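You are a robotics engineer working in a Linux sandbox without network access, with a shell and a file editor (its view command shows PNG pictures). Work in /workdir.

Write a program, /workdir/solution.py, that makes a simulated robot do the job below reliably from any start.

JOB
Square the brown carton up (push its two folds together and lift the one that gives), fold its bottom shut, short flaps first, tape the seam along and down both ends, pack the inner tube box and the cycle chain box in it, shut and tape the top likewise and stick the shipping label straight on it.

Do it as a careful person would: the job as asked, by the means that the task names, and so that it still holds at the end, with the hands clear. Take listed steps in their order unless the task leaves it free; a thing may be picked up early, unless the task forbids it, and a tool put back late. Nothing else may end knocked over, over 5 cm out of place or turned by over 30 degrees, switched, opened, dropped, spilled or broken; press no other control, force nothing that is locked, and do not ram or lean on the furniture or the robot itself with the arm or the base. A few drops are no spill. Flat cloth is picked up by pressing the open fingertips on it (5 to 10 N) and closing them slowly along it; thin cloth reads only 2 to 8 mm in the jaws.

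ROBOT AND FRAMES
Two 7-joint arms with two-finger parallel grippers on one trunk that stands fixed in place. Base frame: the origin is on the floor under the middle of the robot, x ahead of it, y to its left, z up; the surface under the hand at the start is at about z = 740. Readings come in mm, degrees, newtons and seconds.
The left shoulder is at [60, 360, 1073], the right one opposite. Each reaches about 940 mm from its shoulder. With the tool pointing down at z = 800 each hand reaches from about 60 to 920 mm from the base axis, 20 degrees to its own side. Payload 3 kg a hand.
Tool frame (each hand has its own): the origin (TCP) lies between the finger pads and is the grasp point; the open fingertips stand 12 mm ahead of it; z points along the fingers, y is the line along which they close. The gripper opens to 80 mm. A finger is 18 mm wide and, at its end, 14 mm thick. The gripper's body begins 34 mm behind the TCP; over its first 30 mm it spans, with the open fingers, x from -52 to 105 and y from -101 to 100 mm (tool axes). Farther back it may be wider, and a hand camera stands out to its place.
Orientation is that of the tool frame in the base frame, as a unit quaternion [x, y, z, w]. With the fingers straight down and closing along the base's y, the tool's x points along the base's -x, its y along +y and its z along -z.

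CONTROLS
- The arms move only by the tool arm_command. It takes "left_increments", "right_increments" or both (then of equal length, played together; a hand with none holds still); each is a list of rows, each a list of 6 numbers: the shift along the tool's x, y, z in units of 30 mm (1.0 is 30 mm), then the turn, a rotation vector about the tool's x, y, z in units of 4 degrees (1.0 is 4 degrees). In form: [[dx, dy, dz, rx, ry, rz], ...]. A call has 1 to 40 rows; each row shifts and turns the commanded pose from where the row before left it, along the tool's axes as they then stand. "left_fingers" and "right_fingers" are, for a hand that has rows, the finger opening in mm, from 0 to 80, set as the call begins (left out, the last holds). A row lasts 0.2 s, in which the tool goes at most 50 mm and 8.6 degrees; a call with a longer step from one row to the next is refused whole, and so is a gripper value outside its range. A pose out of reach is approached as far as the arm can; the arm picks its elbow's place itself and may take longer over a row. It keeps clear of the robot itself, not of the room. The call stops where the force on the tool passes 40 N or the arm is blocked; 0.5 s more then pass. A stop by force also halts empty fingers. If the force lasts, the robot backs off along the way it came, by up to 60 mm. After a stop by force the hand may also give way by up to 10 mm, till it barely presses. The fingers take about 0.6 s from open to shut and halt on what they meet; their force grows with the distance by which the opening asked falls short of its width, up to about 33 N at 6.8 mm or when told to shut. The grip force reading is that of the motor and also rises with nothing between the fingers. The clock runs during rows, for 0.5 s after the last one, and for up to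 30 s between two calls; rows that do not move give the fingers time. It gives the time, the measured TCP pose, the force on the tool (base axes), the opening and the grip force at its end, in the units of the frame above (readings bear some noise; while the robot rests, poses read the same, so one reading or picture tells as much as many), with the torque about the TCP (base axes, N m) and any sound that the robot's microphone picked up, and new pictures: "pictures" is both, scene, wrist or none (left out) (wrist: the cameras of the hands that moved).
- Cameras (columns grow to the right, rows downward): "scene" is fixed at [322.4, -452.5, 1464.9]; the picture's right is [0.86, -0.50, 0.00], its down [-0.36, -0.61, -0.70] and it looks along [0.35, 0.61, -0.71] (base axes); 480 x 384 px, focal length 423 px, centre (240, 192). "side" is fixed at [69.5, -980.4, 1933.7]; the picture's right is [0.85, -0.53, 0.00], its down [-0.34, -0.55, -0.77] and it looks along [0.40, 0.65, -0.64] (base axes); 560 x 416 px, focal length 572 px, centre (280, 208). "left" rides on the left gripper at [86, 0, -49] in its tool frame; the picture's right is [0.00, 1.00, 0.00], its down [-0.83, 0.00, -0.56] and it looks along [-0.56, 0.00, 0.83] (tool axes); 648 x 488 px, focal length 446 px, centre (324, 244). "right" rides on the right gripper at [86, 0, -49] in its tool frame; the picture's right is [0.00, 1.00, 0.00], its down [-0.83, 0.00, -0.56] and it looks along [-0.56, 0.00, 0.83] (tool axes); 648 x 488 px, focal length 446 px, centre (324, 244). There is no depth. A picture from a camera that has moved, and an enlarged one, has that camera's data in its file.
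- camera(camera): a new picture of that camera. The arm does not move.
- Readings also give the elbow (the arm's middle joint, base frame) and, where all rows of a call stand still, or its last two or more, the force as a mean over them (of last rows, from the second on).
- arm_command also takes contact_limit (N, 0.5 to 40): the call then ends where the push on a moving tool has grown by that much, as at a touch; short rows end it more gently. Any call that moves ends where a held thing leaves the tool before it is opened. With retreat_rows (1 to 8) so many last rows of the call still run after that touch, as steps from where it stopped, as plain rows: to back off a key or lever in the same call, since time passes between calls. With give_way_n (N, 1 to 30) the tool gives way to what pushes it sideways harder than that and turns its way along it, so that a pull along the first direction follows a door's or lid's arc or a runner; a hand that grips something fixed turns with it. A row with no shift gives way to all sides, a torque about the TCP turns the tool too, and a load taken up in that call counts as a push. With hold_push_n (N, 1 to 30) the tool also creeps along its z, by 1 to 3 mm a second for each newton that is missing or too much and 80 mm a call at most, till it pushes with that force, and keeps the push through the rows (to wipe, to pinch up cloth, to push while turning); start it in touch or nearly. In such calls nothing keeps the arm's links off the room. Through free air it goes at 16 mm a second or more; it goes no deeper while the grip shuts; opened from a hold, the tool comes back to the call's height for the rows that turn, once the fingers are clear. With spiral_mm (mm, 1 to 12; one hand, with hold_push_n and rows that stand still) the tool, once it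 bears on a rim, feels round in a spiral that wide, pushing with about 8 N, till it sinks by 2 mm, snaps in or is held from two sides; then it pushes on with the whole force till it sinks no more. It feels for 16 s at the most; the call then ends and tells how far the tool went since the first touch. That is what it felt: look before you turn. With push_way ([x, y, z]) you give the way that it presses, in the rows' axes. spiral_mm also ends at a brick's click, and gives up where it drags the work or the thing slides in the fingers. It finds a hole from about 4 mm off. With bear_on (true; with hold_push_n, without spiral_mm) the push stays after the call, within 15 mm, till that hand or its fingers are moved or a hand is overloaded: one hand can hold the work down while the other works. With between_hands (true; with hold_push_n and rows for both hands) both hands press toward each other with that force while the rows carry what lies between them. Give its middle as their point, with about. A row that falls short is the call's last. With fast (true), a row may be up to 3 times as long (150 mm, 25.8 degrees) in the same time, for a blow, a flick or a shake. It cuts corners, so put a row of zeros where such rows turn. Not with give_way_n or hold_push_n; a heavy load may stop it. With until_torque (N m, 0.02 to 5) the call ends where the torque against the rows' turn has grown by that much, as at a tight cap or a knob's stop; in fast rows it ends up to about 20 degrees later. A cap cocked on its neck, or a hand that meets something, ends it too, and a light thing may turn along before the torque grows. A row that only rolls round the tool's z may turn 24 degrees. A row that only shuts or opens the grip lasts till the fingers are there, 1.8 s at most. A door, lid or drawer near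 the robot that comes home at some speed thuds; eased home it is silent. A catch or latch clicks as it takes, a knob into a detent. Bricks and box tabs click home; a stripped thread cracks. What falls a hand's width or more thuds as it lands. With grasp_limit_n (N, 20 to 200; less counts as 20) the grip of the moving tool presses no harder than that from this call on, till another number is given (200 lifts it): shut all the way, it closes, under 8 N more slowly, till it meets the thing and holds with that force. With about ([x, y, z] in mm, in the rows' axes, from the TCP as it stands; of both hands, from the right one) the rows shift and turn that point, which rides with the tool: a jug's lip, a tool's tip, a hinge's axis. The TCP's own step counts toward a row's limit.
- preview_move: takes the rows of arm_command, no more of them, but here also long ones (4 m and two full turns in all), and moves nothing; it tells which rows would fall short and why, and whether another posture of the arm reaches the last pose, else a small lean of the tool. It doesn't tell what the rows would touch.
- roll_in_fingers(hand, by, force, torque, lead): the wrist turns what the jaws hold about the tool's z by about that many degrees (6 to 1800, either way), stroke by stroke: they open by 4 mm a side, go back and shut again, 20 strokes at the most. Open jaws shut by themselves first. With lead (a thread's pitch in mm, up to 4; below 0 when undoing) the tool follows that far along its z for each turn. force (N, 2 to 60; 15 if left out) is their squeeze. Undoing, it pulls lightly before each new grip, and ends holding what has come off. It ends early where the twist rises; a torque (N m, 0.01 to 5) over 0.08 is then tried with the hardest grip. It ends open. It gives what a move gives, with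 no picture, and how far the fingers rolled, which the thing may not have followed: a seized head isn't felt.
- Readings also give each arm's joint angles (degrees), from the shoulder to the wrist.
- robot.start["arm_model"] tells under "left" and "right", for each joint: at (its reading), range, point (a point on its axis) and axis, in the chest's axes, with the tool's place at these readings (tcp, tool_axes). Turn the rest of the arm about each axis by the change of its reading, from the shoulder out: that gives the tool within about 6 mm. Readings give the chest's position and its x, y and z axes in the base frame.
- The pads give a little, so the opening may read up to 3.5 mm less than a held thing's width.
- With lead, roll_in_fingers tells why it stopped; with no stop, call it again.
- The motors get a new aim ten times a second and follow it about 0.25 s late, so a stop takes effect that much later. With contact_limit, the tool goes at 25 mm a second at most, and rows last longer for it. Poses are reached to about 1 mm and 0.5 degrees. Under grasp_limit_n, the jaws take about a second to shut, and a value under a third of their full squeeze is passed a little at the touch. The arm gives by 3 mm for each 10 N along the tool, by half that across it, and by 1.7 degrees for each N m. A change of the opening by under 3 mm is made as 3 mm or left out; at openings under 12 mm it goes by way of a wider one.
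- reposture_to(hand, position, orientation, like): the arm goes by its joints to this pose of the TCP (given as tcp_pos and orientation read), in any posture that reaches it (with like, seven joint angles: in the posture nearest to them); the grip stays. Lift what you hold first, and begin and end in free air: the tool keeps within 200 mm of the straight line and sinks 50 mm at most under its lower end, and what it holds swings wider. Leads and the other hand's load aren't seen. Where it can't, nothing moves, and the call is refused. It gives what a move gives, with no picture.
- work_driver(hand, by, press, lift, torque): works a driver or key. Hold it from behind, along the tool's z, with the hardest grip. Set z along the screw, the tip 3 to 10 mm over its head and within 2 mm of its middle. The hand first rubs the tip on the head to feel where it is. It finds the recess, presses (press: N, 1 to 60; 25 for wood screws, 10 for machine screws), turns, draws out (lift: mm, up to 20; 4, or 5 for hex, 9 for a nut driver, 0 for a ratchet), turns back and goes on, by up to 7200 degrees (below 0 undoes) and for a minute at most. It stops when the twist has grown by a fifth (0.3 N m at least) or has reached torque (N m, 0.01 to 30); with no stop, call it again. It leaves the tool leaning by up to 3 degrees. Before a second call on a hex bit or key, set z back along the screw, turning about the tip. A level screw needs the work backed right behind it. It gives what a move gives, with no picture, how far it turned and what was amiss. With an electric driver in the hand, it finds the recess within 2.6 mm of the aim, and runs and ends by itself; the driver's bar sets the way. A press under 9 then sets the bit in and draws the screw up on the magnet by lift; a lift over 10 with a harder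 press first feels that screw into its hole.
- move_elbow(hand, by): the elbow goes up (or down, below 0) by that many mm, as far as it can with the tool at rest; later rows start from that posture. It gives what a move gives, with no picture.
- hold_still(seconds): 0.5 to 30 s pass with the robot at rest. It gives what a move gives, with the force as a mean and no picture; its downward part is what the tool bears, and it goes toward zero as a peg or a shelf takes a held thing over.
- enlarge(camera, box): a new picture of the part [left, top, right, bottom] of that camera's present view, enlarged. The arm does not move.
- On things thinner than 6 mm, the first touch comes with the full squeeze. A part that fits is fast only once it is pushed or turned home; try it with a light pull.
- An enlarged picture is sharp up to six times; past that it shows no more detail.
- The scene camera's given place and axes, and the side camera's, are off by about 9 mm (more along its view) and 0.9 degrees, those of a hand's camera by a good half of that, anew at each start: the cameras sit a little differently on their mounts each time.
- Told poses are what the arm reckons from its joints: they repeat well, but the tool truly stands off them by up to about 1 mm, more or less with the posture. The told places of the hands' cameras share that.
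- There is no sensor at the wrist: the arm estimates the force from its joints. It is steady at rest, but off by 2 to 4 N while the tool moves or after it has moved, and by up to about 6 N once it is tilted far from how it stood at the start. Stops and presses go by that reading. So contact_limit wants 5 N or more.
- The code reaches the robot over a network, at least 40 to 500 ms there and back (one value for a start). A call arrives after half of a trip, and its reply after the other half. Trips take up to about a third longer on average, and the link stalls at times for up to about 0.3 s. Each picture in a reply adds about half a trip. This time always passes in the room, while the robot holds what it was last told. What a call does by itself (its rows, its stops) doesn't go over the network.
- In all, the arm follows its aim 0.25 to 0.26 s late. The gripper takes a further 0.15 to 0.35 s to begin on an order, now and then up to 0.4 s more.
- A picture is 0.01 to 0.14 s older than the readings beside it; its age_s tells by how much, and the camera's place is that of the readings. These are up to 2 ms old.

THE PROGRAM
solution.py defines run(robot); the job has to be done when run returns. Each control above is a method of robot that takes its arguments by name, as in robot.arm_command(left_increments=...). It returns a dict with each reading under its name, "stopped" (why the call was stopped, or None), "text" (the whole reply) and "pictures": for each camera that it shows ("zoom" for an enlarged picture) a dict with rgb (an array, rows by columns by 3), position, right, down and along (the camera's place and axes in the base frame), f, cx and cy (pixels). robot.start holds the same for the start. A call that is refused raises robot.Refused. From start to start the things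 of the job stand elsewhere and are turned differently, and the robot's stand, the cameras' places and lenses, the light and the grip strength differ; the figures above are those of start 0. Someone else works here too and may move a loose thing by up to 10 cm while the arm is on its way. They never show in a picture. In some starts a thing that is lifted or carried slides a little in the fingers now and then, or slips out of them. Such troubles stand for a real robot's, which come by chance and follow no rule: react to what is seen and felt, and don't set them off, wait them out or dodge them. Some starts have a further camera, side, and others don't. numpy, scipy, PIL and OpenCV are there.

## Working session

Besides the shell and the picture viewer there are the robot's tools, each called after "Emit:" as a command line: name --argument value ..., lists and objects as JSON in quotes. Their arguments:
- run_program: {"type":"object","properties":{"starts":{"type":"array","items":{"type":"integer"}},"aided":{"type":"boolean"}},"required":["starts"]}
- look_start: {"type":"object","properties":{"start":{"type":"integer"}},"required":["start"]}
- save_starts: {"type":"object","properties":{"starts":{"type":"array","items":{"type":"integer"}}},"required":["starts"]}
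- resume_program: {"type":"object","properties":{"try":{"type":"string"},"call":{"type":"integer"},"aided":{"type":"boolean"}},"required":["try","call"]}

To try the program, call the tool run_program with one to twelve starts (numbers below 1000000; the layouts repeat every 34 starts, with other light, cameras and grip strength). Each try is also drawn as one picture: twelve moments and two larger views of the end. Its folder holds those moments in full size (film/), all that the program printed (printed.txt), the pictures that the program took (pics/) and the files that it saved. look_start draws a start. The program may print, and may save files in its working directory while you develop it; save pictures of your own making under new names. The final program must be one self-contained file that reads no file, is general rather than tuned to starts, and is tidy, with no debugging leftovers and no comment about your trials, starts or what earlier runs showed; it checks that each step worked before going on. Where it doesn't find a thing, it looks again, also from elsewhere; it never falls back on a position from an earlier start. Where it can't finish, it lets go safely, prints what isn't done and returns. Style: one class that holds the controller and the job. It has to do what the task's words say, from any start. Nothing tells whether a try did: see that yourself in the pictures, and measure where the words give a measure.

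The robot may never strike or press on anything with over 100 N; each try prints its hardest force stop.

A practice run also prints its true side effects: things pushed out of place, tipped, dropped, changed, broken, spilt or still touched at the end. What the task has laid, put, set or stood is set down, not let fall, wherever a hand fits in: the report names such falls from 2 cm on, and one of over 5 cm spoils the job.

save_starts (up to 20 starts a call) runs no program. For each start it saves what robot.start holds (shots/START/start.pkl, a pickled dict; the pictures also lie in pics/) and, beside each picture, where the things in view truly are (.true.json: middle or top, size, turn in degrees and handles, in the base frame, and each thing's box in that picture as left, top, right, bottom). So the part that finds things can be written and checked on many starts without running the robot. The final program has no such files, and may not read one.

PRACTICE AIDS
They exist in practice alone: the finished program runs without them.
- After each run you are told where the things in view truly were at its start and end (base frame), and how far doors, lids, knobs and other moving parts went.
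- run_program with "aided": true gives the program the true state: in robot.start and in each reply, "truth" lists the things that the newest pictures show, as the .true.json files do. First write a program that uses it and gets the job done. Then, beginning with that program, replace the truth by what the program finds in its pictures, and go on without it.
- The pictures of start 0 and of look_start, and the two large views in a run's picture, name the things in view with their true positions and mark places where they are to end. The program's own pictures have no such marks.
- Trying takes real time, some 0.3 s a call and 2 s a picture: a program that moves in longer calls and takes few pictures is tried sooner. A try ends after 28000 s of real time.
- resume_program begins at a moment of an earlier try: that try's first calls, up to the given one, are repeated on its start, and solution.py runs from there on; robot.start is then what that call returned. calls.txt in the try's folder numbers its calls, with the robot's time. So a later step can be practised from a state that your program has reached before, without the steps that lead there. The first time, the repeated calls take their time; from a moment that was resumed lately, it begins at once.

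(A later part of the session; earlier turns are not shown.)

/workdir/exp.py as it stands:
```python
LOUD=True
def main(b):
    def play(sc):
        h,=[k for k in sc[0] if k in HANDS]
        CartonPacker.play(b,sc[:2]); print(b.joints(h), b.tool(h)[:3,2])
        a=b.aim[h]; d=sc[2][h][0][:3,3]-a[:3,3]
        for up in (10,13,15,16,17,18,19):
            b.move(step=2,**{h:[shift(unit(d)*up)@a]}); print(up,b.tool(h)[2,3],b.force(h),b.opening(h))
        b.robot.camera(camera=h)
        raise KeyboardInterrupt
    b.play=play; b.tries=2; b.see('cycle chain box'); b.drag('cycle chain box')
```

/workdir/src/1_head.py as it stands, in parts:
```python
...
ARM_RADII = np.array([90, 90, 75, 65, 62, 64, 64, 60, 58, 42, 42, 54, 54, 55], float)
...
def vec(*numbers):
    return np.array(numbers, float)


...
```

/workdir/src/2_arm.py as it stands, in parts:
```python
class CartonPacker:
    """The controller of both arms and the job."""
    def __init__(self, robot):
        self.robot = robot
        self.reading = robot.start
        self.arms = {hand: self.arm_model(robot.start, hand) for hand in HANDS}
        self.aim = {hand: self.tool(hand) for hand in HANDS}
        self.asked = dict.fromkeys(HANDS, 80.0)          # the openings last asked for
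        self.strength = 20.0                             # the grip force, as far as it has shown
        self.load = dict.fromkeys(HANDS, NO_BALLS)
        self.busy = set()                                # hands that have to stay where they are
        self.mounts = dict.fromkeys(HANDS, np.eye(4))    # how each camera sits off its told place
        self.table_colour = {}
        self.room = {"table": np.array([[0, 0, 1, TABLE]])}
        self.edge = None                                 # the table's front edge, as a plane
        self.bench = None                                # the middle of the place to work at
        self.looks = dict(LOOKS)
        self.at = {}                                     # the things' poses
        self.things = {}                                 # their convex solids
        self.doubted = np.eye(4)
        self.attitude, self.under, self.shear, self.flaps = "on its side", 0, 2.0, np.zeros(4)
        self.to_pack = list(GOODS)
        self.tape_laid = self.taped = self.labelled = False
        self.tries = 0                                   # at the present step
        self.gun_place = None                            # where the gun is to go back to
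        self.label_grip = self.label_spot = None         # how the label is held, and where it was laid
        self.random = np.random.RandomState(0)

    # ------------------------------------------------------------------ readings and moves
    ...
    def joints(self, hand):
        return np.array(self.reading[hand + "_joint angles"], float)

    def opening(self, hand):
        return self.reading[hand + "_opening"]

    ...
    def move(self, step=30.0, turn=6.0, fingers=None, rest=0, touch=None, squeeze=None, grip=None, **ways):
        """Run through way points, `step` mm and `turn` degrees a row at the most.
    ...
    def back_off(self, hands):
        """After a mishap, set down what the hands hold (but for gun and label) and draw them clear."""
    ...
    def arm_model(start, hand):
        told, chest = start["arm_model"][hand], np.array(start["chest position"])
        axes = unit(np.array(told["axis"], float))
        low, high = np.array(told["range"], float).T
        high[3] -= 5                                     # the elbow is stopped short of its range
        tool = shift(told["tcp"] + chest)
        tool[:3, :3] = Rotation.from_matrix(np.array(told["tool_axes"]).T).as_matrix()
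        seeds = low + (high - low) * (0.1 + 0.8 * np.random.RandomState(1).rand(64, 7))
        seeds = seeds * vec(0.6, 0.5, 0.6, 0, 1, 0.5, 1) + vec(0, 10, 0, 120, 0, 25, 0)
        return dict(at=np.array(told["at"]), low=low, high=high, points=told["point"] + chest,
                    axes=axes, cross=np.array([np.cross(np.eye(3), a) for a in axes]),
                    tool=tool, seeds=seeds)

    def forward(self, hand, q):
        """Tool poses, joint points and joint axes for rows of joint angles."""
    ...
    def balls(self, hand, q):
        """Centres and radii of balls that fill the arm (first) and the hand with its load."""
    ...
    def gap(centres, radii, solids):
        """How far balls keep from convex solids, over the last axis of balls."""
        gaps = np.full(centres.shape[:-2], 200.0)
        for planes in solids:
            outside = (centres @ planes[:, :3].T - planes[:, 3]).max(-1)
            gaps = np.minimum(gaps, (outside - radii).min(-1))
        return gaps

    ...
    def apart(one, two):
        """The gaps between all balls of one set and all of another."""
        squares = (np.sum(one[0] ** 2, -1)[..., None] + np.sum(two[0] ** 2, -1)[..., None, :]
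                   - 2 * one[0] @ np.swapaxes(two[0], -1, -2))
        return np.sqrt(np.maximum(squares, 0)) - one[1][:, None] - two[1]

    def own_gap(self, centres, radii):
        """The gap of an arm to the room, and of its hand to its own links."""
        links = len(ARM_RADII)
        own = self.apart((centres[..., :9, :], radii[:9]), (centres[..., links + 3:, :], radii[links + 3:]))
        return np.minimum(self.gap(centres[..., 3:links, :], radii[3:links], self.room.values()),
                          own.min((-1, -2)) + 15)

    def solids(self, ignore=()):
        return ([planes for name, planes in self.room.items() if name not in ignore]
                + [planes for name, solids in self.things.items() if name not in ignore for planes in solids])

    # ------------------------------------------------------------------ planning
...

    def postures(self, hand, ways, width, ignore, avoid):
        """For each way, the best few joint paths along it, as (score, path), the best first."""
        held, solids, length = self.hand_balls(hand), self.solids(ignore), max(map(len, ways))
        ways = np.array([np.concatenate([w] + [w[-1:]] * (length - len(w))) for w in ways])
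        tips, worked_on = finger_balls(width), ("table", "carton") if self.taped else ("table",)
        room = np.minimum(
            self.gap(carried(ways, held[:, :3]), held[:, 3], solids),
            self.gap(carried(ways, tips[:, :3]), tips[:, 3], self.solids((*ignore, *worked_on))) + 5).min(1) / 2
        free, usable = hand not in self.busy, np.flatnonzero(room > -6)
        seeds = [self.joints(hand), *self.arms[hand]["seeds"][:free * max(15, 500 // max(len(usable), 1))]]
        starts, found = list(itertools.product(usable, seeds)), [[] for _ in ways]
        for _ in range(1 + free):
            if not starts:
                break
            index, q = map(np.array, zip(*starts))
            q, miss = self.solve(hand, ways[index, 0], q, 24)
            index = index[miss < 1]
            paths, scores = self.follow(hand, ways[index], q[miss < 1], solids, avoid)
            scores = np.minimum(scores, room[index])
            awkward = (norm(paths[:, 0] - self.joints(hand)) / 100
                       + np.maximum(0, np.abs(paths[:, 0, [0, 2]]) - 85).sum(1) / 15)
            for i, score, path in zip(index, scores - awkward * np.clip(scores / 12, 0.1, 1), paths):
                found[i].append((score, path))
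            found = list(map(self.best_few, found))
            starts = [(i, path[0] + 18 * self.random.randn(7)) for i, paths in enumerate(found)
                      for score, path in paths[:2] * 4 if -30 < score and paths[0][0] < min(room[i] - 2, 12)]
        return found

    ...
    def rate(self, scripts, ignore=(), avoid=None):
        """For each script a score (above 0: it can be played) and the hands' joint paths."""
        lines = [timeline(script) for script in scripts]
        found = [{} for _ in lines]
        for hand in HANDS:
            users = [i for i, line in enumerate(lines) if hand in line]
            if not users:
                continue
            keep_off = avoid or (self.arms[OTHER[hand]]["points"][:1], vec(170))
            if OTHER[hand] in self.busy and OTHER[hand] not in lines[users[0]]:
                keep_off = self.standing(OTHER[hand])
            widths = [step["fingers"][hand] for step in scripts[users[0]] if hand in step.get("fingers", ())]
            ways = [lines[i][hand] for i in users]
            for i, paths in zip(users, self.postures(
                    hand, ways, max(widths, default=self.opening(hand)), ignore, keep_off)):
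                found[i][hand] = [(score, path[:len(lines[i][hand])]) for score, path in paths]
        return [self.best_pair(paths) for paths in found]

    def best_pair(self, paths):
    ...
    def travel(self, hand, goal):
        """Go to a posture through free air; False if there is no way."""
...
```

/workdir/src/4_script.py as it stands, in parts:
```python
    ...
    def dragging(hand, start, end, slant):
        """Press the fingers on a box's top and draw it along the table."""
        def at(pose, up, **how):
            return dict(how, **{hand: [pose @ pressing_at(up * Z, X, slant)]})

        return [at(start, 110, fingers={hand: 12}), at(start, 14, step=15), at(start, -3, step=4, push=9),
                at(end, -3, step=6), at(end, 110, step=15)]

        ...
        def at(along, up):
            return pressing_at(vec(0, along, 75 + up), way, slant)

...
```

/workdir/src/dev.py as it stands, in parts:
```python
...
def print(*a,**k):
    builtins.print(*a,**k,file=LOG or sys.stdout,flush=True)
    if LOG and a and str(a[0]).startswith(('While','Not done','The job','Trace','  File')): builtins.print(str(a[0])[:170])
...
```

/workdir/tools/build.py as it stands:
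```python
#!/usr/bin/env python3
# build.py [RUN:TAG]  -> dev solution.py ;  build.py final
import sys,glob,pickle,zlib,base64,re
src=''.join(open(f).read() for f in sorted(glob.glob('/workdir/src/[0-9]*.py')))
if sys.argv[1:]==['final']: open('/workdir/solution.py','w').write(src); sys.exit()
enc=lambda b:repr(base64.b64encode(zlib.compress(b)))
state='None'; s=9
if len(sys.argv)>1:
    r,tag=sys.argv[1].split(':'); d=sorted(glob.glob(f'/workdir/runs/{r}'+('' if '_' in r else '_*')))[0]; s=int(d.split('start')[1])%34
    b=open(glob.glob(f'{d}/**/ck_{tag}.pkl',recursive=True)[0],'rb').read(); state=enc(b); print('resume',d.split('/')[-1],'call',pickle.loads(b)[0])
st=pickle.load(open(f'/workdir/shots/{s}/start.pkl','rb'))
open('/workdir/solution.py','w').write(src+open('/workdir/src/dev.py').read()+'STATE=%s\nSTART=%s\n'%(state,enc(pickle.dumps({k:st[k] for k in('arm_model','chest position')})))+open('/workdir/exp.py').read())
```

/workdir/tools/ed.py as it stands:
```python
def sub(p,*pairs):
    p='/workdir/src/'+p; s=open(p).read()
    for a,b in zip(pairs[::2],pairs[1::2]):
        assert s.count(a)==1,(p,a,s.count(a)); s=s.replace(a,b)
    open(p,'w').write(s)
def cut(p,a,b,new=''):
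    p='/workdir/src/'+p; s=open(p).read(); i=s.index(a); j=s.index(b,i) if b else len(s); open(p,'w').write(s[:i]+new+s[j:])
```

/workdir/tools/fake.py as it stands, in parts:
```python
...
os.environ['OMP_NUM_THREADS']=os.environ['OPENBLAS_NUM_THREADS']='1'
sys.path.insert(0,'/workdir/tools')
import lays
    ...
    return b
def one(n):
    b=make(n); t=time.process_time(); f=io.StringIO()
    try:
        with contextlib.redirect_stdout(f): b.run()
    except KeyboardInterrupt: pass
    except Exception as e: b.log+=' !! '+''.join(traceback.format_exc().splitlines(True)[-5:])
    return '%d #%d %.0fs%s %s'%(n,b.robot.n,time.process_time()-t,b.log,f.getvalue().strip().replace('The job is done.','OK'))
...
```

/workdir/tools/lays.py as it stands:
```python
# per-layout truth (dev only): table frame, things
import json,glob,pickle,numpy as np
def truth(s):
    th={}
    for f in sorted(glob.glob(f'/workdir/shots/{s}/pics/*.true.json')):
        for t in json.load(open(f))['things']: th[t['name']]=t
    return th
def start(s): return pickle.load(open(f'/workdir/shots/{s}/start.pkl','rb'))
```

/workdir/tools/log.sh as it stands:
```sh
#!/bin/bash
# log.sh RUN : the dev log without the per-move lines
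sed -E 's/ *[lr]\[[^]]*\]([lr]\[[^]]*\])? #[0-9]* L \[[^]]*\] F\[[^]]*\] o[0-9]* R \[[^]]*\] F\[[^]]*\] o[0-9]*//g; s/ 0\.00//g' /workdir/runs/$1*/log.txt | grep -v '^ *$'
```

```bash
cd /workdir && python3 - <<'EOF'
import sys; sys.path.insert(0,'/workdir/tools')
from ed import *
sub('4_script.py','''        return [at(start, 110, fingers={hand: 12}), at(start, 14, step=15), at(start, -3, step=4, push=9),
                at(end, -3, step=6), at(end, 110, step=15)]''','''        return [at(start, 110, fingers={hand: 12}), at(start, 14, step=15), at(start, 3, step=4),
                at(start, -3, step=1.5, push=9), at(end, -3, step=6), at(end, 110, step=15)]''')
EOF
printf 'def main(b):\n    b.run()\n' > exp.py; tools/log.sh 081_start19 | grep "^=="|tail -5; python3 tools/build.py 081_start19:612; cat /tmp/fake1.txt
```

```text
== taping the top #520 t1088 cpu163
== inspecting the top's tape #597 t1223 cpu166
== taking the label #612 t1245 cpu166
== taking the label #636 t1286 cpu168
== sticking the label on #660 t1325 cpu170
resume 081_start19 call 612
12 #653 135s (75,-461|-147) (75,-478|-136) squa:2 (74,-557|-136) (160,-371|15) (159,-371|70) tape:4 [near] (165,-497|70) (159,-385|70) tape:4 no-hold  OK
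14 #238 78s (109,-444|-125) (109,-444|-124) squa:4 (124,-521|-124) (160,-427|15) (159,-371|70) tape:5 !!   File "<string>", line 382, in move
  File "/workdir/tools/fake.py", line 19, in arm_command
    if r.any(): q,e=s.k.solve(h,T,q,2); assert e[0]<3,'fell short'
                                               ^^^^^^
AssertionError: fell short
 
24 #43 49s (160,-477|-105) (107,-464|-136)FAILED square the carton [-5.3]
    left: inner tube box 7@3 | arm -5 q4 -5@12/30 own 140@0 miss 0
    right: tape gun 14@3 | arm 1 q4 1@25/30 own 62@29 miss 0
    pair 99 (np.int64(0), np.int64(17), np.int64(17)) 
27 #578 105s (109,-464|-127) squa:1 (120,-542|-127) stan:1 (159,-385|0) fold:4 (180,-410|85) tape:3 (165,-398|70) (169,-470|0) (180,-348|78) tape:3 [1view] no-hold  OK
29 #564 112s (75,-479|-136) squa:2 (74,-557|-136) (168,-399|15) (158,-541|92) tape:2 lay:4 (155,-509|110) (161,-416|78) tape:3 [1view] no-hold  OK
17 #640 128s (261,-425|-112) (232,-498|-112) (285,-545|-15) (245,-465|85) [near] (198,-453|110) (245,-465|15) DRAG (205,-505|85) (205,-395|50) take:4 carr:1 carr:1 hold:5 OK
7 #532 100s (198,-473|-136) (142,-528|-136) (185,-505|-15) (145,-465|85) [near] (142,-465|90) (99,-465|-0) pack:3 (141,-505|85) hold:5 OK
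3 #527 101s (79,-499|-88) squa:5 (82,-578|-88) (185,-555|15) (141,-475|85) (142,-435|90) (127,-555|-15) (225,-475|70) tape:4 [near] take:3 carr:3 no-hold  OK
```

Emit:
resume_program --try "081_start19" --call 612 --aided true

```text
start 19: the program ran to its end; ended at 1374 s after 80 calls; force stops 1, the hardest at 47 N; side effects: none; picture: runs/087_start19/film.png
truly, at the start (base frame, mm): brown carton middle [578.0, 195.0, 742.0], turned -90.0 degrees; inner tube box middle [575.0, 374.0, 764.0], turned -10.0 degrees; brown carton inside top [538.0, 195.0, 818.0], turned -90.0 degrees; cycle chain box middle [483.0, 513.0, 756.0], turned -170.0 degrees; shipping label middle [683.0, 435.0, 815.0], turned -90.0 degrees; brown carton back bottom flap middle [494.0, 45.0, 751.0], turned to 0.0 degrees (shut 90.0, open 0.0); brown carton back wall middle [578.0, 45.0, 751.0], turned to 178.0 degrees (shut 90.0, open 0.0); brown carton back top flap middle [662.0, 45.0, 751.0], turned to 0.0 degrees (shut 90.0, open 0.0); red tape gun middle [602.0, -183.0, 769.0], turned 5.0 degrees; brown carton front bottom flap middle [494.0, 195.0, 742.0], turned to 0.0 degrees (shut 90.0, open 0.0); brown carton left bottom flap middle [498.0, 230.0, 748.0], turned to 0.0 degrees (shut 90.0, open 0.0); brown carton left wall middle [578.0, 230.0, 748.0], turned to 2.0 degrees (shut 90.0, open 0.0); brown carton front top flap middle [662.0, 195.0, 742.0], turned to 0.0 degrees (shut 90.0, open 0.0); brown carton left top flap middle [658.0, 230.0, 748.0], turned to 0.0 degrees (shut 90.0, open 0.0); label feeder middle [709.0, 435.0, 777.0], turned -90.0 degrees
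truly, at the end (base frame, mm): brown carton middle [523.0, 139.0, 787.0], turned -4.0 degrees; inner tube box middle [486.0, 64.0, 770.0], turned -95.0 degrees; brown carton inside top [518.0, 62.0, 748.0], turned -4.0 degrees; cycle chain box middle [547.0, 60.0, 763.0], turned 88.0 degrees; shipping label middle [493.0, 33.0, 835.0], turned -94.0 degrees; brown carton left top flap middle [441.0, 67.0, 829.0], turned to 89.9 degrees (shut 90.0, open 0.0); brown carton back top flap middle [509.0, 24.0, 833.0], turned to 90.3 degrees (shut 90.0, open 0.0); brown carton left wall middle [403.0, 71.0, 787.0], turned to 92.2 degrees (shut 90.0, open 0.0); brown carton back wall middle [506.0, -14.0, 787.0], turned to 87.8 degrees (shut 90.0, open 0.0); brown carton front top flap middle [521.0, 101.0, 833.0], turned to 90.2 degrees (shut 90.0, open 0.0); red tape gun middle [605.0, -184.0, 769.0], turned 5.0 degrees; brown carton right top flap middle [588.0, 58.0, 829.0], turned to 89.9 degrees (shut 90.0, open 0.0); brown carton left bottom flap middle [441.0, 67.0, 745.0], turned to 89.7 degrees (shut 90.0, open 0.0); brown carton right wall middle [626.0, 54.0, 787.0], turned to 92.2 degrees (shut 90.0, open 0.0); brown carton back bottom flap middle [509.0, 24.0, 742.0], turned to 90.0 degrees (shut 90.0, open 0.0); brown carton front bottom flap middle [521.0, 101.0, 742.0], turned to 90.0 degrees (shut 90.0, open 0.0)
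truly, parts that move: brown carton back bottom flap turns from 90 (shut) to 0 (open) degrees: 0 at the start, 0 to 90 on the way, 90 at the end; brown carton back wall turns from 90 (shut) to 0 (open) degrees: 178 at the start, 87.7 to 178 on the way, 87.8 at the end; brown carton back top flap turns from 90 (shut) to 0 (open) degrees: 0 at the start, -0.2 to 90.3 on the way, 90.3 at the end; brown carton front bottom flap turns from 90 (shut) to 0 (open) degrees: 0 at the start, 0 to 90 on the way, 90 at the end; brown carton left bottom flap turns from 90 (shut) to 0 (open) degrees: 0 at the start, 0 to 89.7 on the way, 89.7 at the end; brown carton left wall turns from 90 (shut) to 0 (open) degrees: 2 at the start, 2 to 92.3 on the way, 92.2 at the end; brown carton front top flap turns from 90 (shut) to 0 (open) degrees: 0 at the start, -0.6 to 90.3 on the way, 90.2 at the end; brown carton left top flap turns from 90 (shut) to 0 (open) degrees: 0 at the start, 0 to 114.5 on the way, 89.9 at the end
The job is done.
```

```bash
cd /workdir && tools/log.sh 087 | cut -c1-400; ls runs/087_start19/pics | tail -5
```

```text
== taking the label #612 t1245 cpu1
<label [ 0.9 -0. ] 0.1>  take the label: 6/56 score 7 #620 {77/80}
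    C q0.91 standing (515,63|85.9) sh 87 [90 90 90 90]  err [-0.3 -0.8 -0.2] lw=92 rw=92 #635
== sticking the label on #635 t1283 cpu2
  carry the label over: 2/4 score 8 #636 
    TWIST 0.1 [-0.1 -2.1 -0.2] sag [18.3] share 0.98 #642
  carry the label over: 3/4 score 8 #642 {161/162}  hold the label down: 2/4 score 4 #648 [r 11.3>11.3 +0mm o+0.2]== pressing the label down #656 t1326 cpu3
  press the label down: 1/8 score 20 #667 [l 10.4>10.4 +0mm o-0.4][l 11.3>11.3 +0mm o-0.4][l 11.7>11.7 +0mm o-0.4][l 11.7>11.7 +0mm o-0.4][l 13.7>12.8 -1mm o-0.4]LABEL -0.0 [-33.   20.5  20. ] -94.0
The job is done.
720_right.png
745_left.json
745_left.png
747_right.json
747_right.png
```

```bash
cd /workdir && cat > exp.py <<'EOF'
LOUD=True
def main(b):
    h='right'; b.arms[h]['high'][3]=174
    b.room['top']=np.array([[0,0,1,830.]])
    for q5,q6,q3,q2 in ((-66,94,32,20),(0,60,0,20),(0,100,0,20),(0,140,0,20),(-90,120,0,20),(60,60,-30,25),(-66,130,32,20),(-66,60,60,30)):
        q=vec(18,q2,q3,150,q5,q6,82)
        for q[1] in (q2,q2+15,q2+30,q2-15,q2-30):
            way=np.tile(q,(9,1)); way[:,3]=np.linspace(150,173.5,9)
            c,r=b.balls(h,way)
            if (c[:,3:,2]-r[3:]).min()>840 and b.forward(h,way)[0][:,2,3].min()>860: break
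        else: print('none',q5,q6); continue
        if not b.travel(h,q): print('no travel',q); continue
        try: CartonPacker.move(b,right=list(b.forward(h,way)[0]),step=8); t='ok'
        except RuntimeError as e: t=str(e)[45:110]
        j=b.joints(h); c,r=b.balls(h,j[None]); g=b.apart((c[0,:7],r[:7]),(c[0,9:],r[9:])); i=np.unravel_index(g.argmin(),g.shape)
        print(j,'gap %.0f'%g.min(),i[0],i[1]+9,g.min(1),t)
        try: CartonPacker.move(b,right=[b.forward(h,way)[0][0]],step=8)
        except RuntimeError as e: print(e)
    j=vec(18.2,1.8,32.1,169.6,-66.3,93.8,81.6); c,r=b.balls(h,j[None]); g=b.apart((c[0,:7],r[:7]),(c[0,9:],r[9:])); print(g.min(1),g.argmin(1)+9)
EOF
python3 tools/build.py
```

```text
(no output)
```

Emit:
run_program --starts '[9]' --aided true

```text
start 9: the program ran to its end; ended at 58 s after 16 calls; force stops 0; side effects: none; picture: runs/088_start9/film.png
truly, at the start (base frame, mm): brown carton middle [578.0, 195.0, 742.0], turned -90.0 degrees; inner tube box middle [561.0, 505.0, 764.0], turned -116.0 degrees; brown carton inside top [538.0, 195.0, 818.0], turned -90.0 degrees; cycle chain box middle [463.0, 425.0, 756.0], turned -95.0 degrees; shipping label middle [683.0, 435.0, 815.0], turned -90.0 degrees; brown carton back bottom flap middle [494.0, 45.0, 751.0], turned to 0.0 degrees (shut 90.0, open 0.0); brown carton back wall middle [578.0, 45.0, 751.0], turned to 178.0 degrees (shut 90.0, open 0.0); brown carton front bottom flap middle [494.0, 195.0, 742.0], turned to 0.0 degrees (shut 90.0, open 0.0); brown carton left bottom flap middle [498.0, 230.0, 748.0], turned to 0.0 degrees (shut 90.0, open 0.0); brown carton left wall middle [578.0, 230.0, 748.0], turned to 2.0 degrees (shut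 90.0, open 0.0); brown carton back top flap middle [662.0, 45.0, 751.0], turned to 0.0 degrees (shut 90.0, open 0.0); brown carton front top flap middle [662.0, 195.0, 742.0], turned to 0.0 degrees (shut 90.0, open 0.0); red tape gun middle [602.0, -183.0, 769.0], turned 5.0 degrees; brown carton left top flap middle [658.0, 230.0, 748.0], turned to 0.0 degrees (shut 90.0, open 0.0)
truly, at the end (base frame, mm): brown carton middle [578.0, 195.0, 742.0], turned -90.0 degrees; inner tube box middle [561.0, 505.0, 764.0], turned -116.0 degrees; brown carton inside top [538.0, 195.0, 818.0], turned -90.0 degrees; cycle chain box middle [463.0, 425.0, 756.0], turned -95.0 degrees; shipping label middle [683.0, 435.0, 815.0], turned -90.0 degrees; red tape gun middle [602.0, -183.0, 769.0], turned 5.0 degrees; brown carton left bottom flap middle [498.0, 230.0, 748.0], turned to 0.0 degrees (shut 90.0, open 0.0)
truly, parts that move: brown carton back bottom flap turns from 90 (shut) to 0 (open) degrees: 0 at the start, 0 to 0 on the way, 0 at the end; brown carton back wall turns from 90 (shut) to 0 (open) degrees: 178 at the start, 178 to 178 on the way, 178 at the end; brown carton front bottom flap turns from 90 (shut) to 0 (open) degrees: 0 at the start, 0 to 0 on the way, 0 at the end; brown carton left bottom flap turns from 90 (shut) to 0 (open) degrees: 0 at the start, 0 to 0 on the way, 0 at the end; brown carton left wall turns from 90 (shut) to 0 (open) degrees: 2 at the start, 2 to 2 on the way, 2 at the end; brown carton back top flap turns from 90 (shut) to 0 (open) degrees: 0 at the start, 0 to 0 on the way, 0 at the end; brown carton front top flap turns from 90 (shut) to 0 (open) degrees: 0 at the start, 0 to 0 on the way, 0 at the end; brown carton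 left top flap turns from 90 (shut) to 0 (open) degrees: 0 at the start, 0 to 0 on the way, 0 at the end
[ 29.9  -8.6  19.1 173.2 -67.2  96.1  83.1] gap -2 0 11 [ -2.   57.9  52.9  50.9 125.9 146.5 155.5] ok
none 0 60
[ 18.7  -9.9  -0.7 165.9   0.1 100.3  82.1] gap 20 1 17 [ 32.8  20.4  40.7 129.2 176.5 157.1 157.1] 
[ 17.7   4.8   0.3 154.4   0.  139.8  82. ] gap 25 2 25 [ 43.1  48.9  25.4 112.9 181.3 157.1 157.1] 
[ 17.    4.8   1.  173.6 -90.3 120.3  81.8] gap 21 2 11 [ 21.   22.7  20.8  44.  121.6 149.6 149.5] ok
none 60 60
[ 30.1   3.9  20.4 173.8 -66.2 128.9  80.4] gap -10 1 29 [ -6.4 -10.5  30.9  49.4 125.1 146.4 155.9] ok
none -66 60
[  2.8  87.1  44.7  63.3 132.6 146.4 155.8] [11 11 29  9  9  9  9]
```

```bash
cd /workdir && printf 'def main(b):\n    b.run()\n' > exp.py; python3 - <<'EOF'
import sys; sys.path.insert(0,'/workdir/tools')
from ed import *
sub('2_arm.py','''        high[3] -= 5                                     # the elbow is stopped short of its range
''','')
cut('2_arm.py','    def own_gap(self','    def solids(self','''    def own_gap(self, centres, radii):
        """The gap of an arm to the room, of its hand to its own links and of its wrist to its shoulder."""
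        def some(first, last):
            return centres[..., first:last, :], radii[first:last]

        links = len(ARM_RADII)
        return np.minimum.reduce([self.gap(*some(3, links), self.room.values()),
                                  self.apart(some(0, 9), some(links + 3, None)).min((-1, -2)) + 15,
                                  self.apart(some(0, 3), some(9, links + 3)).min((-1, -2)) - 8])

''')
EOF
LOW=6 timeout 570 python3 tools/fake.py 24 14 12 27 29 3
```

```text
24 #146 48s (109,-481|-124) squa:4 (124,-558|-124) stan:1 (169,-413|0) fold:3 (158,-410|92)FAILED tape the seam [-20.4 -28.  -99.  -99.  -99. ]
    left: | arm 13 q7 14@48/52 own 147@24 miss 0
    right: | arm 9 q4 11@42/52 own 23@42 miss 0
    pair -57 (np.int64(2), np.int64(14), np.int64(5)) 
14 #601 109s (109,-461|-125) (123,-538|-125) (160,-371|15) (161,-478|85) tape:5 (166,-459|90) (169,-399|15) pack:4 DRAG (169,-399|70) take:4 no-hold  OK
12 #600 130s (75,-461|-147) (90,-478|-136) squa:4 (88,-557|-136) (160,-371|15) (159,-371|70) tape:5 [near] (165,-497|70) (159,-484|0) (169,-399|70) no-hold  OK
27 #556 102s (109,-464|-127) squa:1 (120,-542|-127) stan:5 (159,-385|0) fold:4 (165,-426|92) tape:3 (165,-454|70) (159,-441|0) (161,-410|85) [1view] no-hold  OK
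29 #554 98s (89,-479|-136) squa:4 (88,-557|-136) (168,-399|15) (168,-399|70) tape:3 [near] (165,-459|90) (159,-484|0) [1view] no-hold  OK
3 #527 104s (79,-499|-88) squa:5 (82,-578|-88) (99,-555|0) (145,-515|85) [near] (142,-435|90) (105,-515|0) (141,-515|85) take:3 hold:4 OK
```

```bash
cd /workdir && python3 - <<'EOF'
import sys; sys.path.insert(0,'/workdir/tools')
from ed import *
sub('2_arm.py','''        self.random = np.random.RandomState(0)
''','''        self.proven = {}                                 # postures that served each hand in each kind of script
        self.random = np.random.RandomState(0)
''','''    def postures(self, hand, ways, width, ignore, avoid):''','''    def postures(self, hand, ways, width, ignore, avoid, hints=()):''',
'''        seeds = [self.joints(hand), *self.arms[hand]["seeds"][:free * max(15, 500 // max(len(usable), 1))]]
''','''        seeds = [*hints, *self.arms[hand]["seeds"][:max(15, 500 // max(len(usable), 1))]]
        seeds = [self.joints(hand)] + free * seeds
''',
'''            for i, paths in zip(users, self.postures(
                    hand, ways, max(widths, default=self.opening(hand)), ignore, keep_off)):
                found[i][hand] = [(score, path[:len(lines[i][hand])]) for score, path in paths]
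        return [self.best_pair(paths) for paths in found]
''','''            width, hints = max(widths, default=self.opening(hand)), self.proven.get((hand, len(scripts[0])), ())
            for i, paths in zip(users, self.postures(hand, ways, width, ignore, keep_off, hints)):
                found[i][hand] = [(score, path[:len(lines[i][hand])]) for score, path in paths]
        rated = [self.best_pair(paths) for paths in found]
        for score, paths in sorted(rated, key=lambda entry: entry[0])[-3:]:
            for hand in paths if score > -2 else ():
                kind = hand, len(scripts[0])
                self.proven[kind] = [paths[hand][0], *self.proven.get(kind, ())][:5]
        return rated
''')
EOF
sed -i 's/^def one(n):/def one(n):\n    SEED=int(os.environ.get("SEED",0))/; s/b=make(n); t=time/b=make(n); b.random=np.random.RandomState(SEED); t=time/' tools/fake.py
LOW=6 timeout 570 python3 tools/fake.py 24 14 12 27 29 17
```

```text
24 #553 116s (109,-481|-124) squa:4 (124,-558|-124) stan:1 (169,-413|0) fold:3 (165,-395|85) tape:1 (165,-454|70) pack:1 (165,-426|78) tape:2 [1view] no-hold  OK
14 #619 126s (109,-461|-125) (123,-538|-125) (160,-371|15) (161,-478|85) tape:5 (166,-459|90) (159,-484|0) pack:4 DRAG (161,-484|85) no-hold  OK
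12 #588 152s (75,-461|-147) (90,-478|-136) squa:4 (88,-557|-136) (160,-371|15) (159,-371|70) tape:5 [near] (165,-497|70) (159,-484|0) (161,-484|85) no-hold  OK
27 #555 126s (109,-464|-127) squa:1 (120,-542|-127) stan:5 (159,-385|0) fold:4 (161,-379|85) tape:5 (173,-483|70) (159,-441|0) (165,-363|78) tape:4 [1view] no-hold  OK
29 #586 124s (75,-479|-136) squa:2 (74,-557|-136) (168,-399|15) (164,-401|70) tape:2 (165,-459|90) (161,-484|85) no-hold  OK
17 #573 156s (261,-425|-112) (232,-498|-112) (245,-505|-15) (205,-465|85) (198,-453|110) (165,-465|-0) DRAG (205,-505|85) take:4 carr:5 hold:5 OK
```

```bash
cd /workdir
python3 tools/build.py
```

```text
(no output)
```

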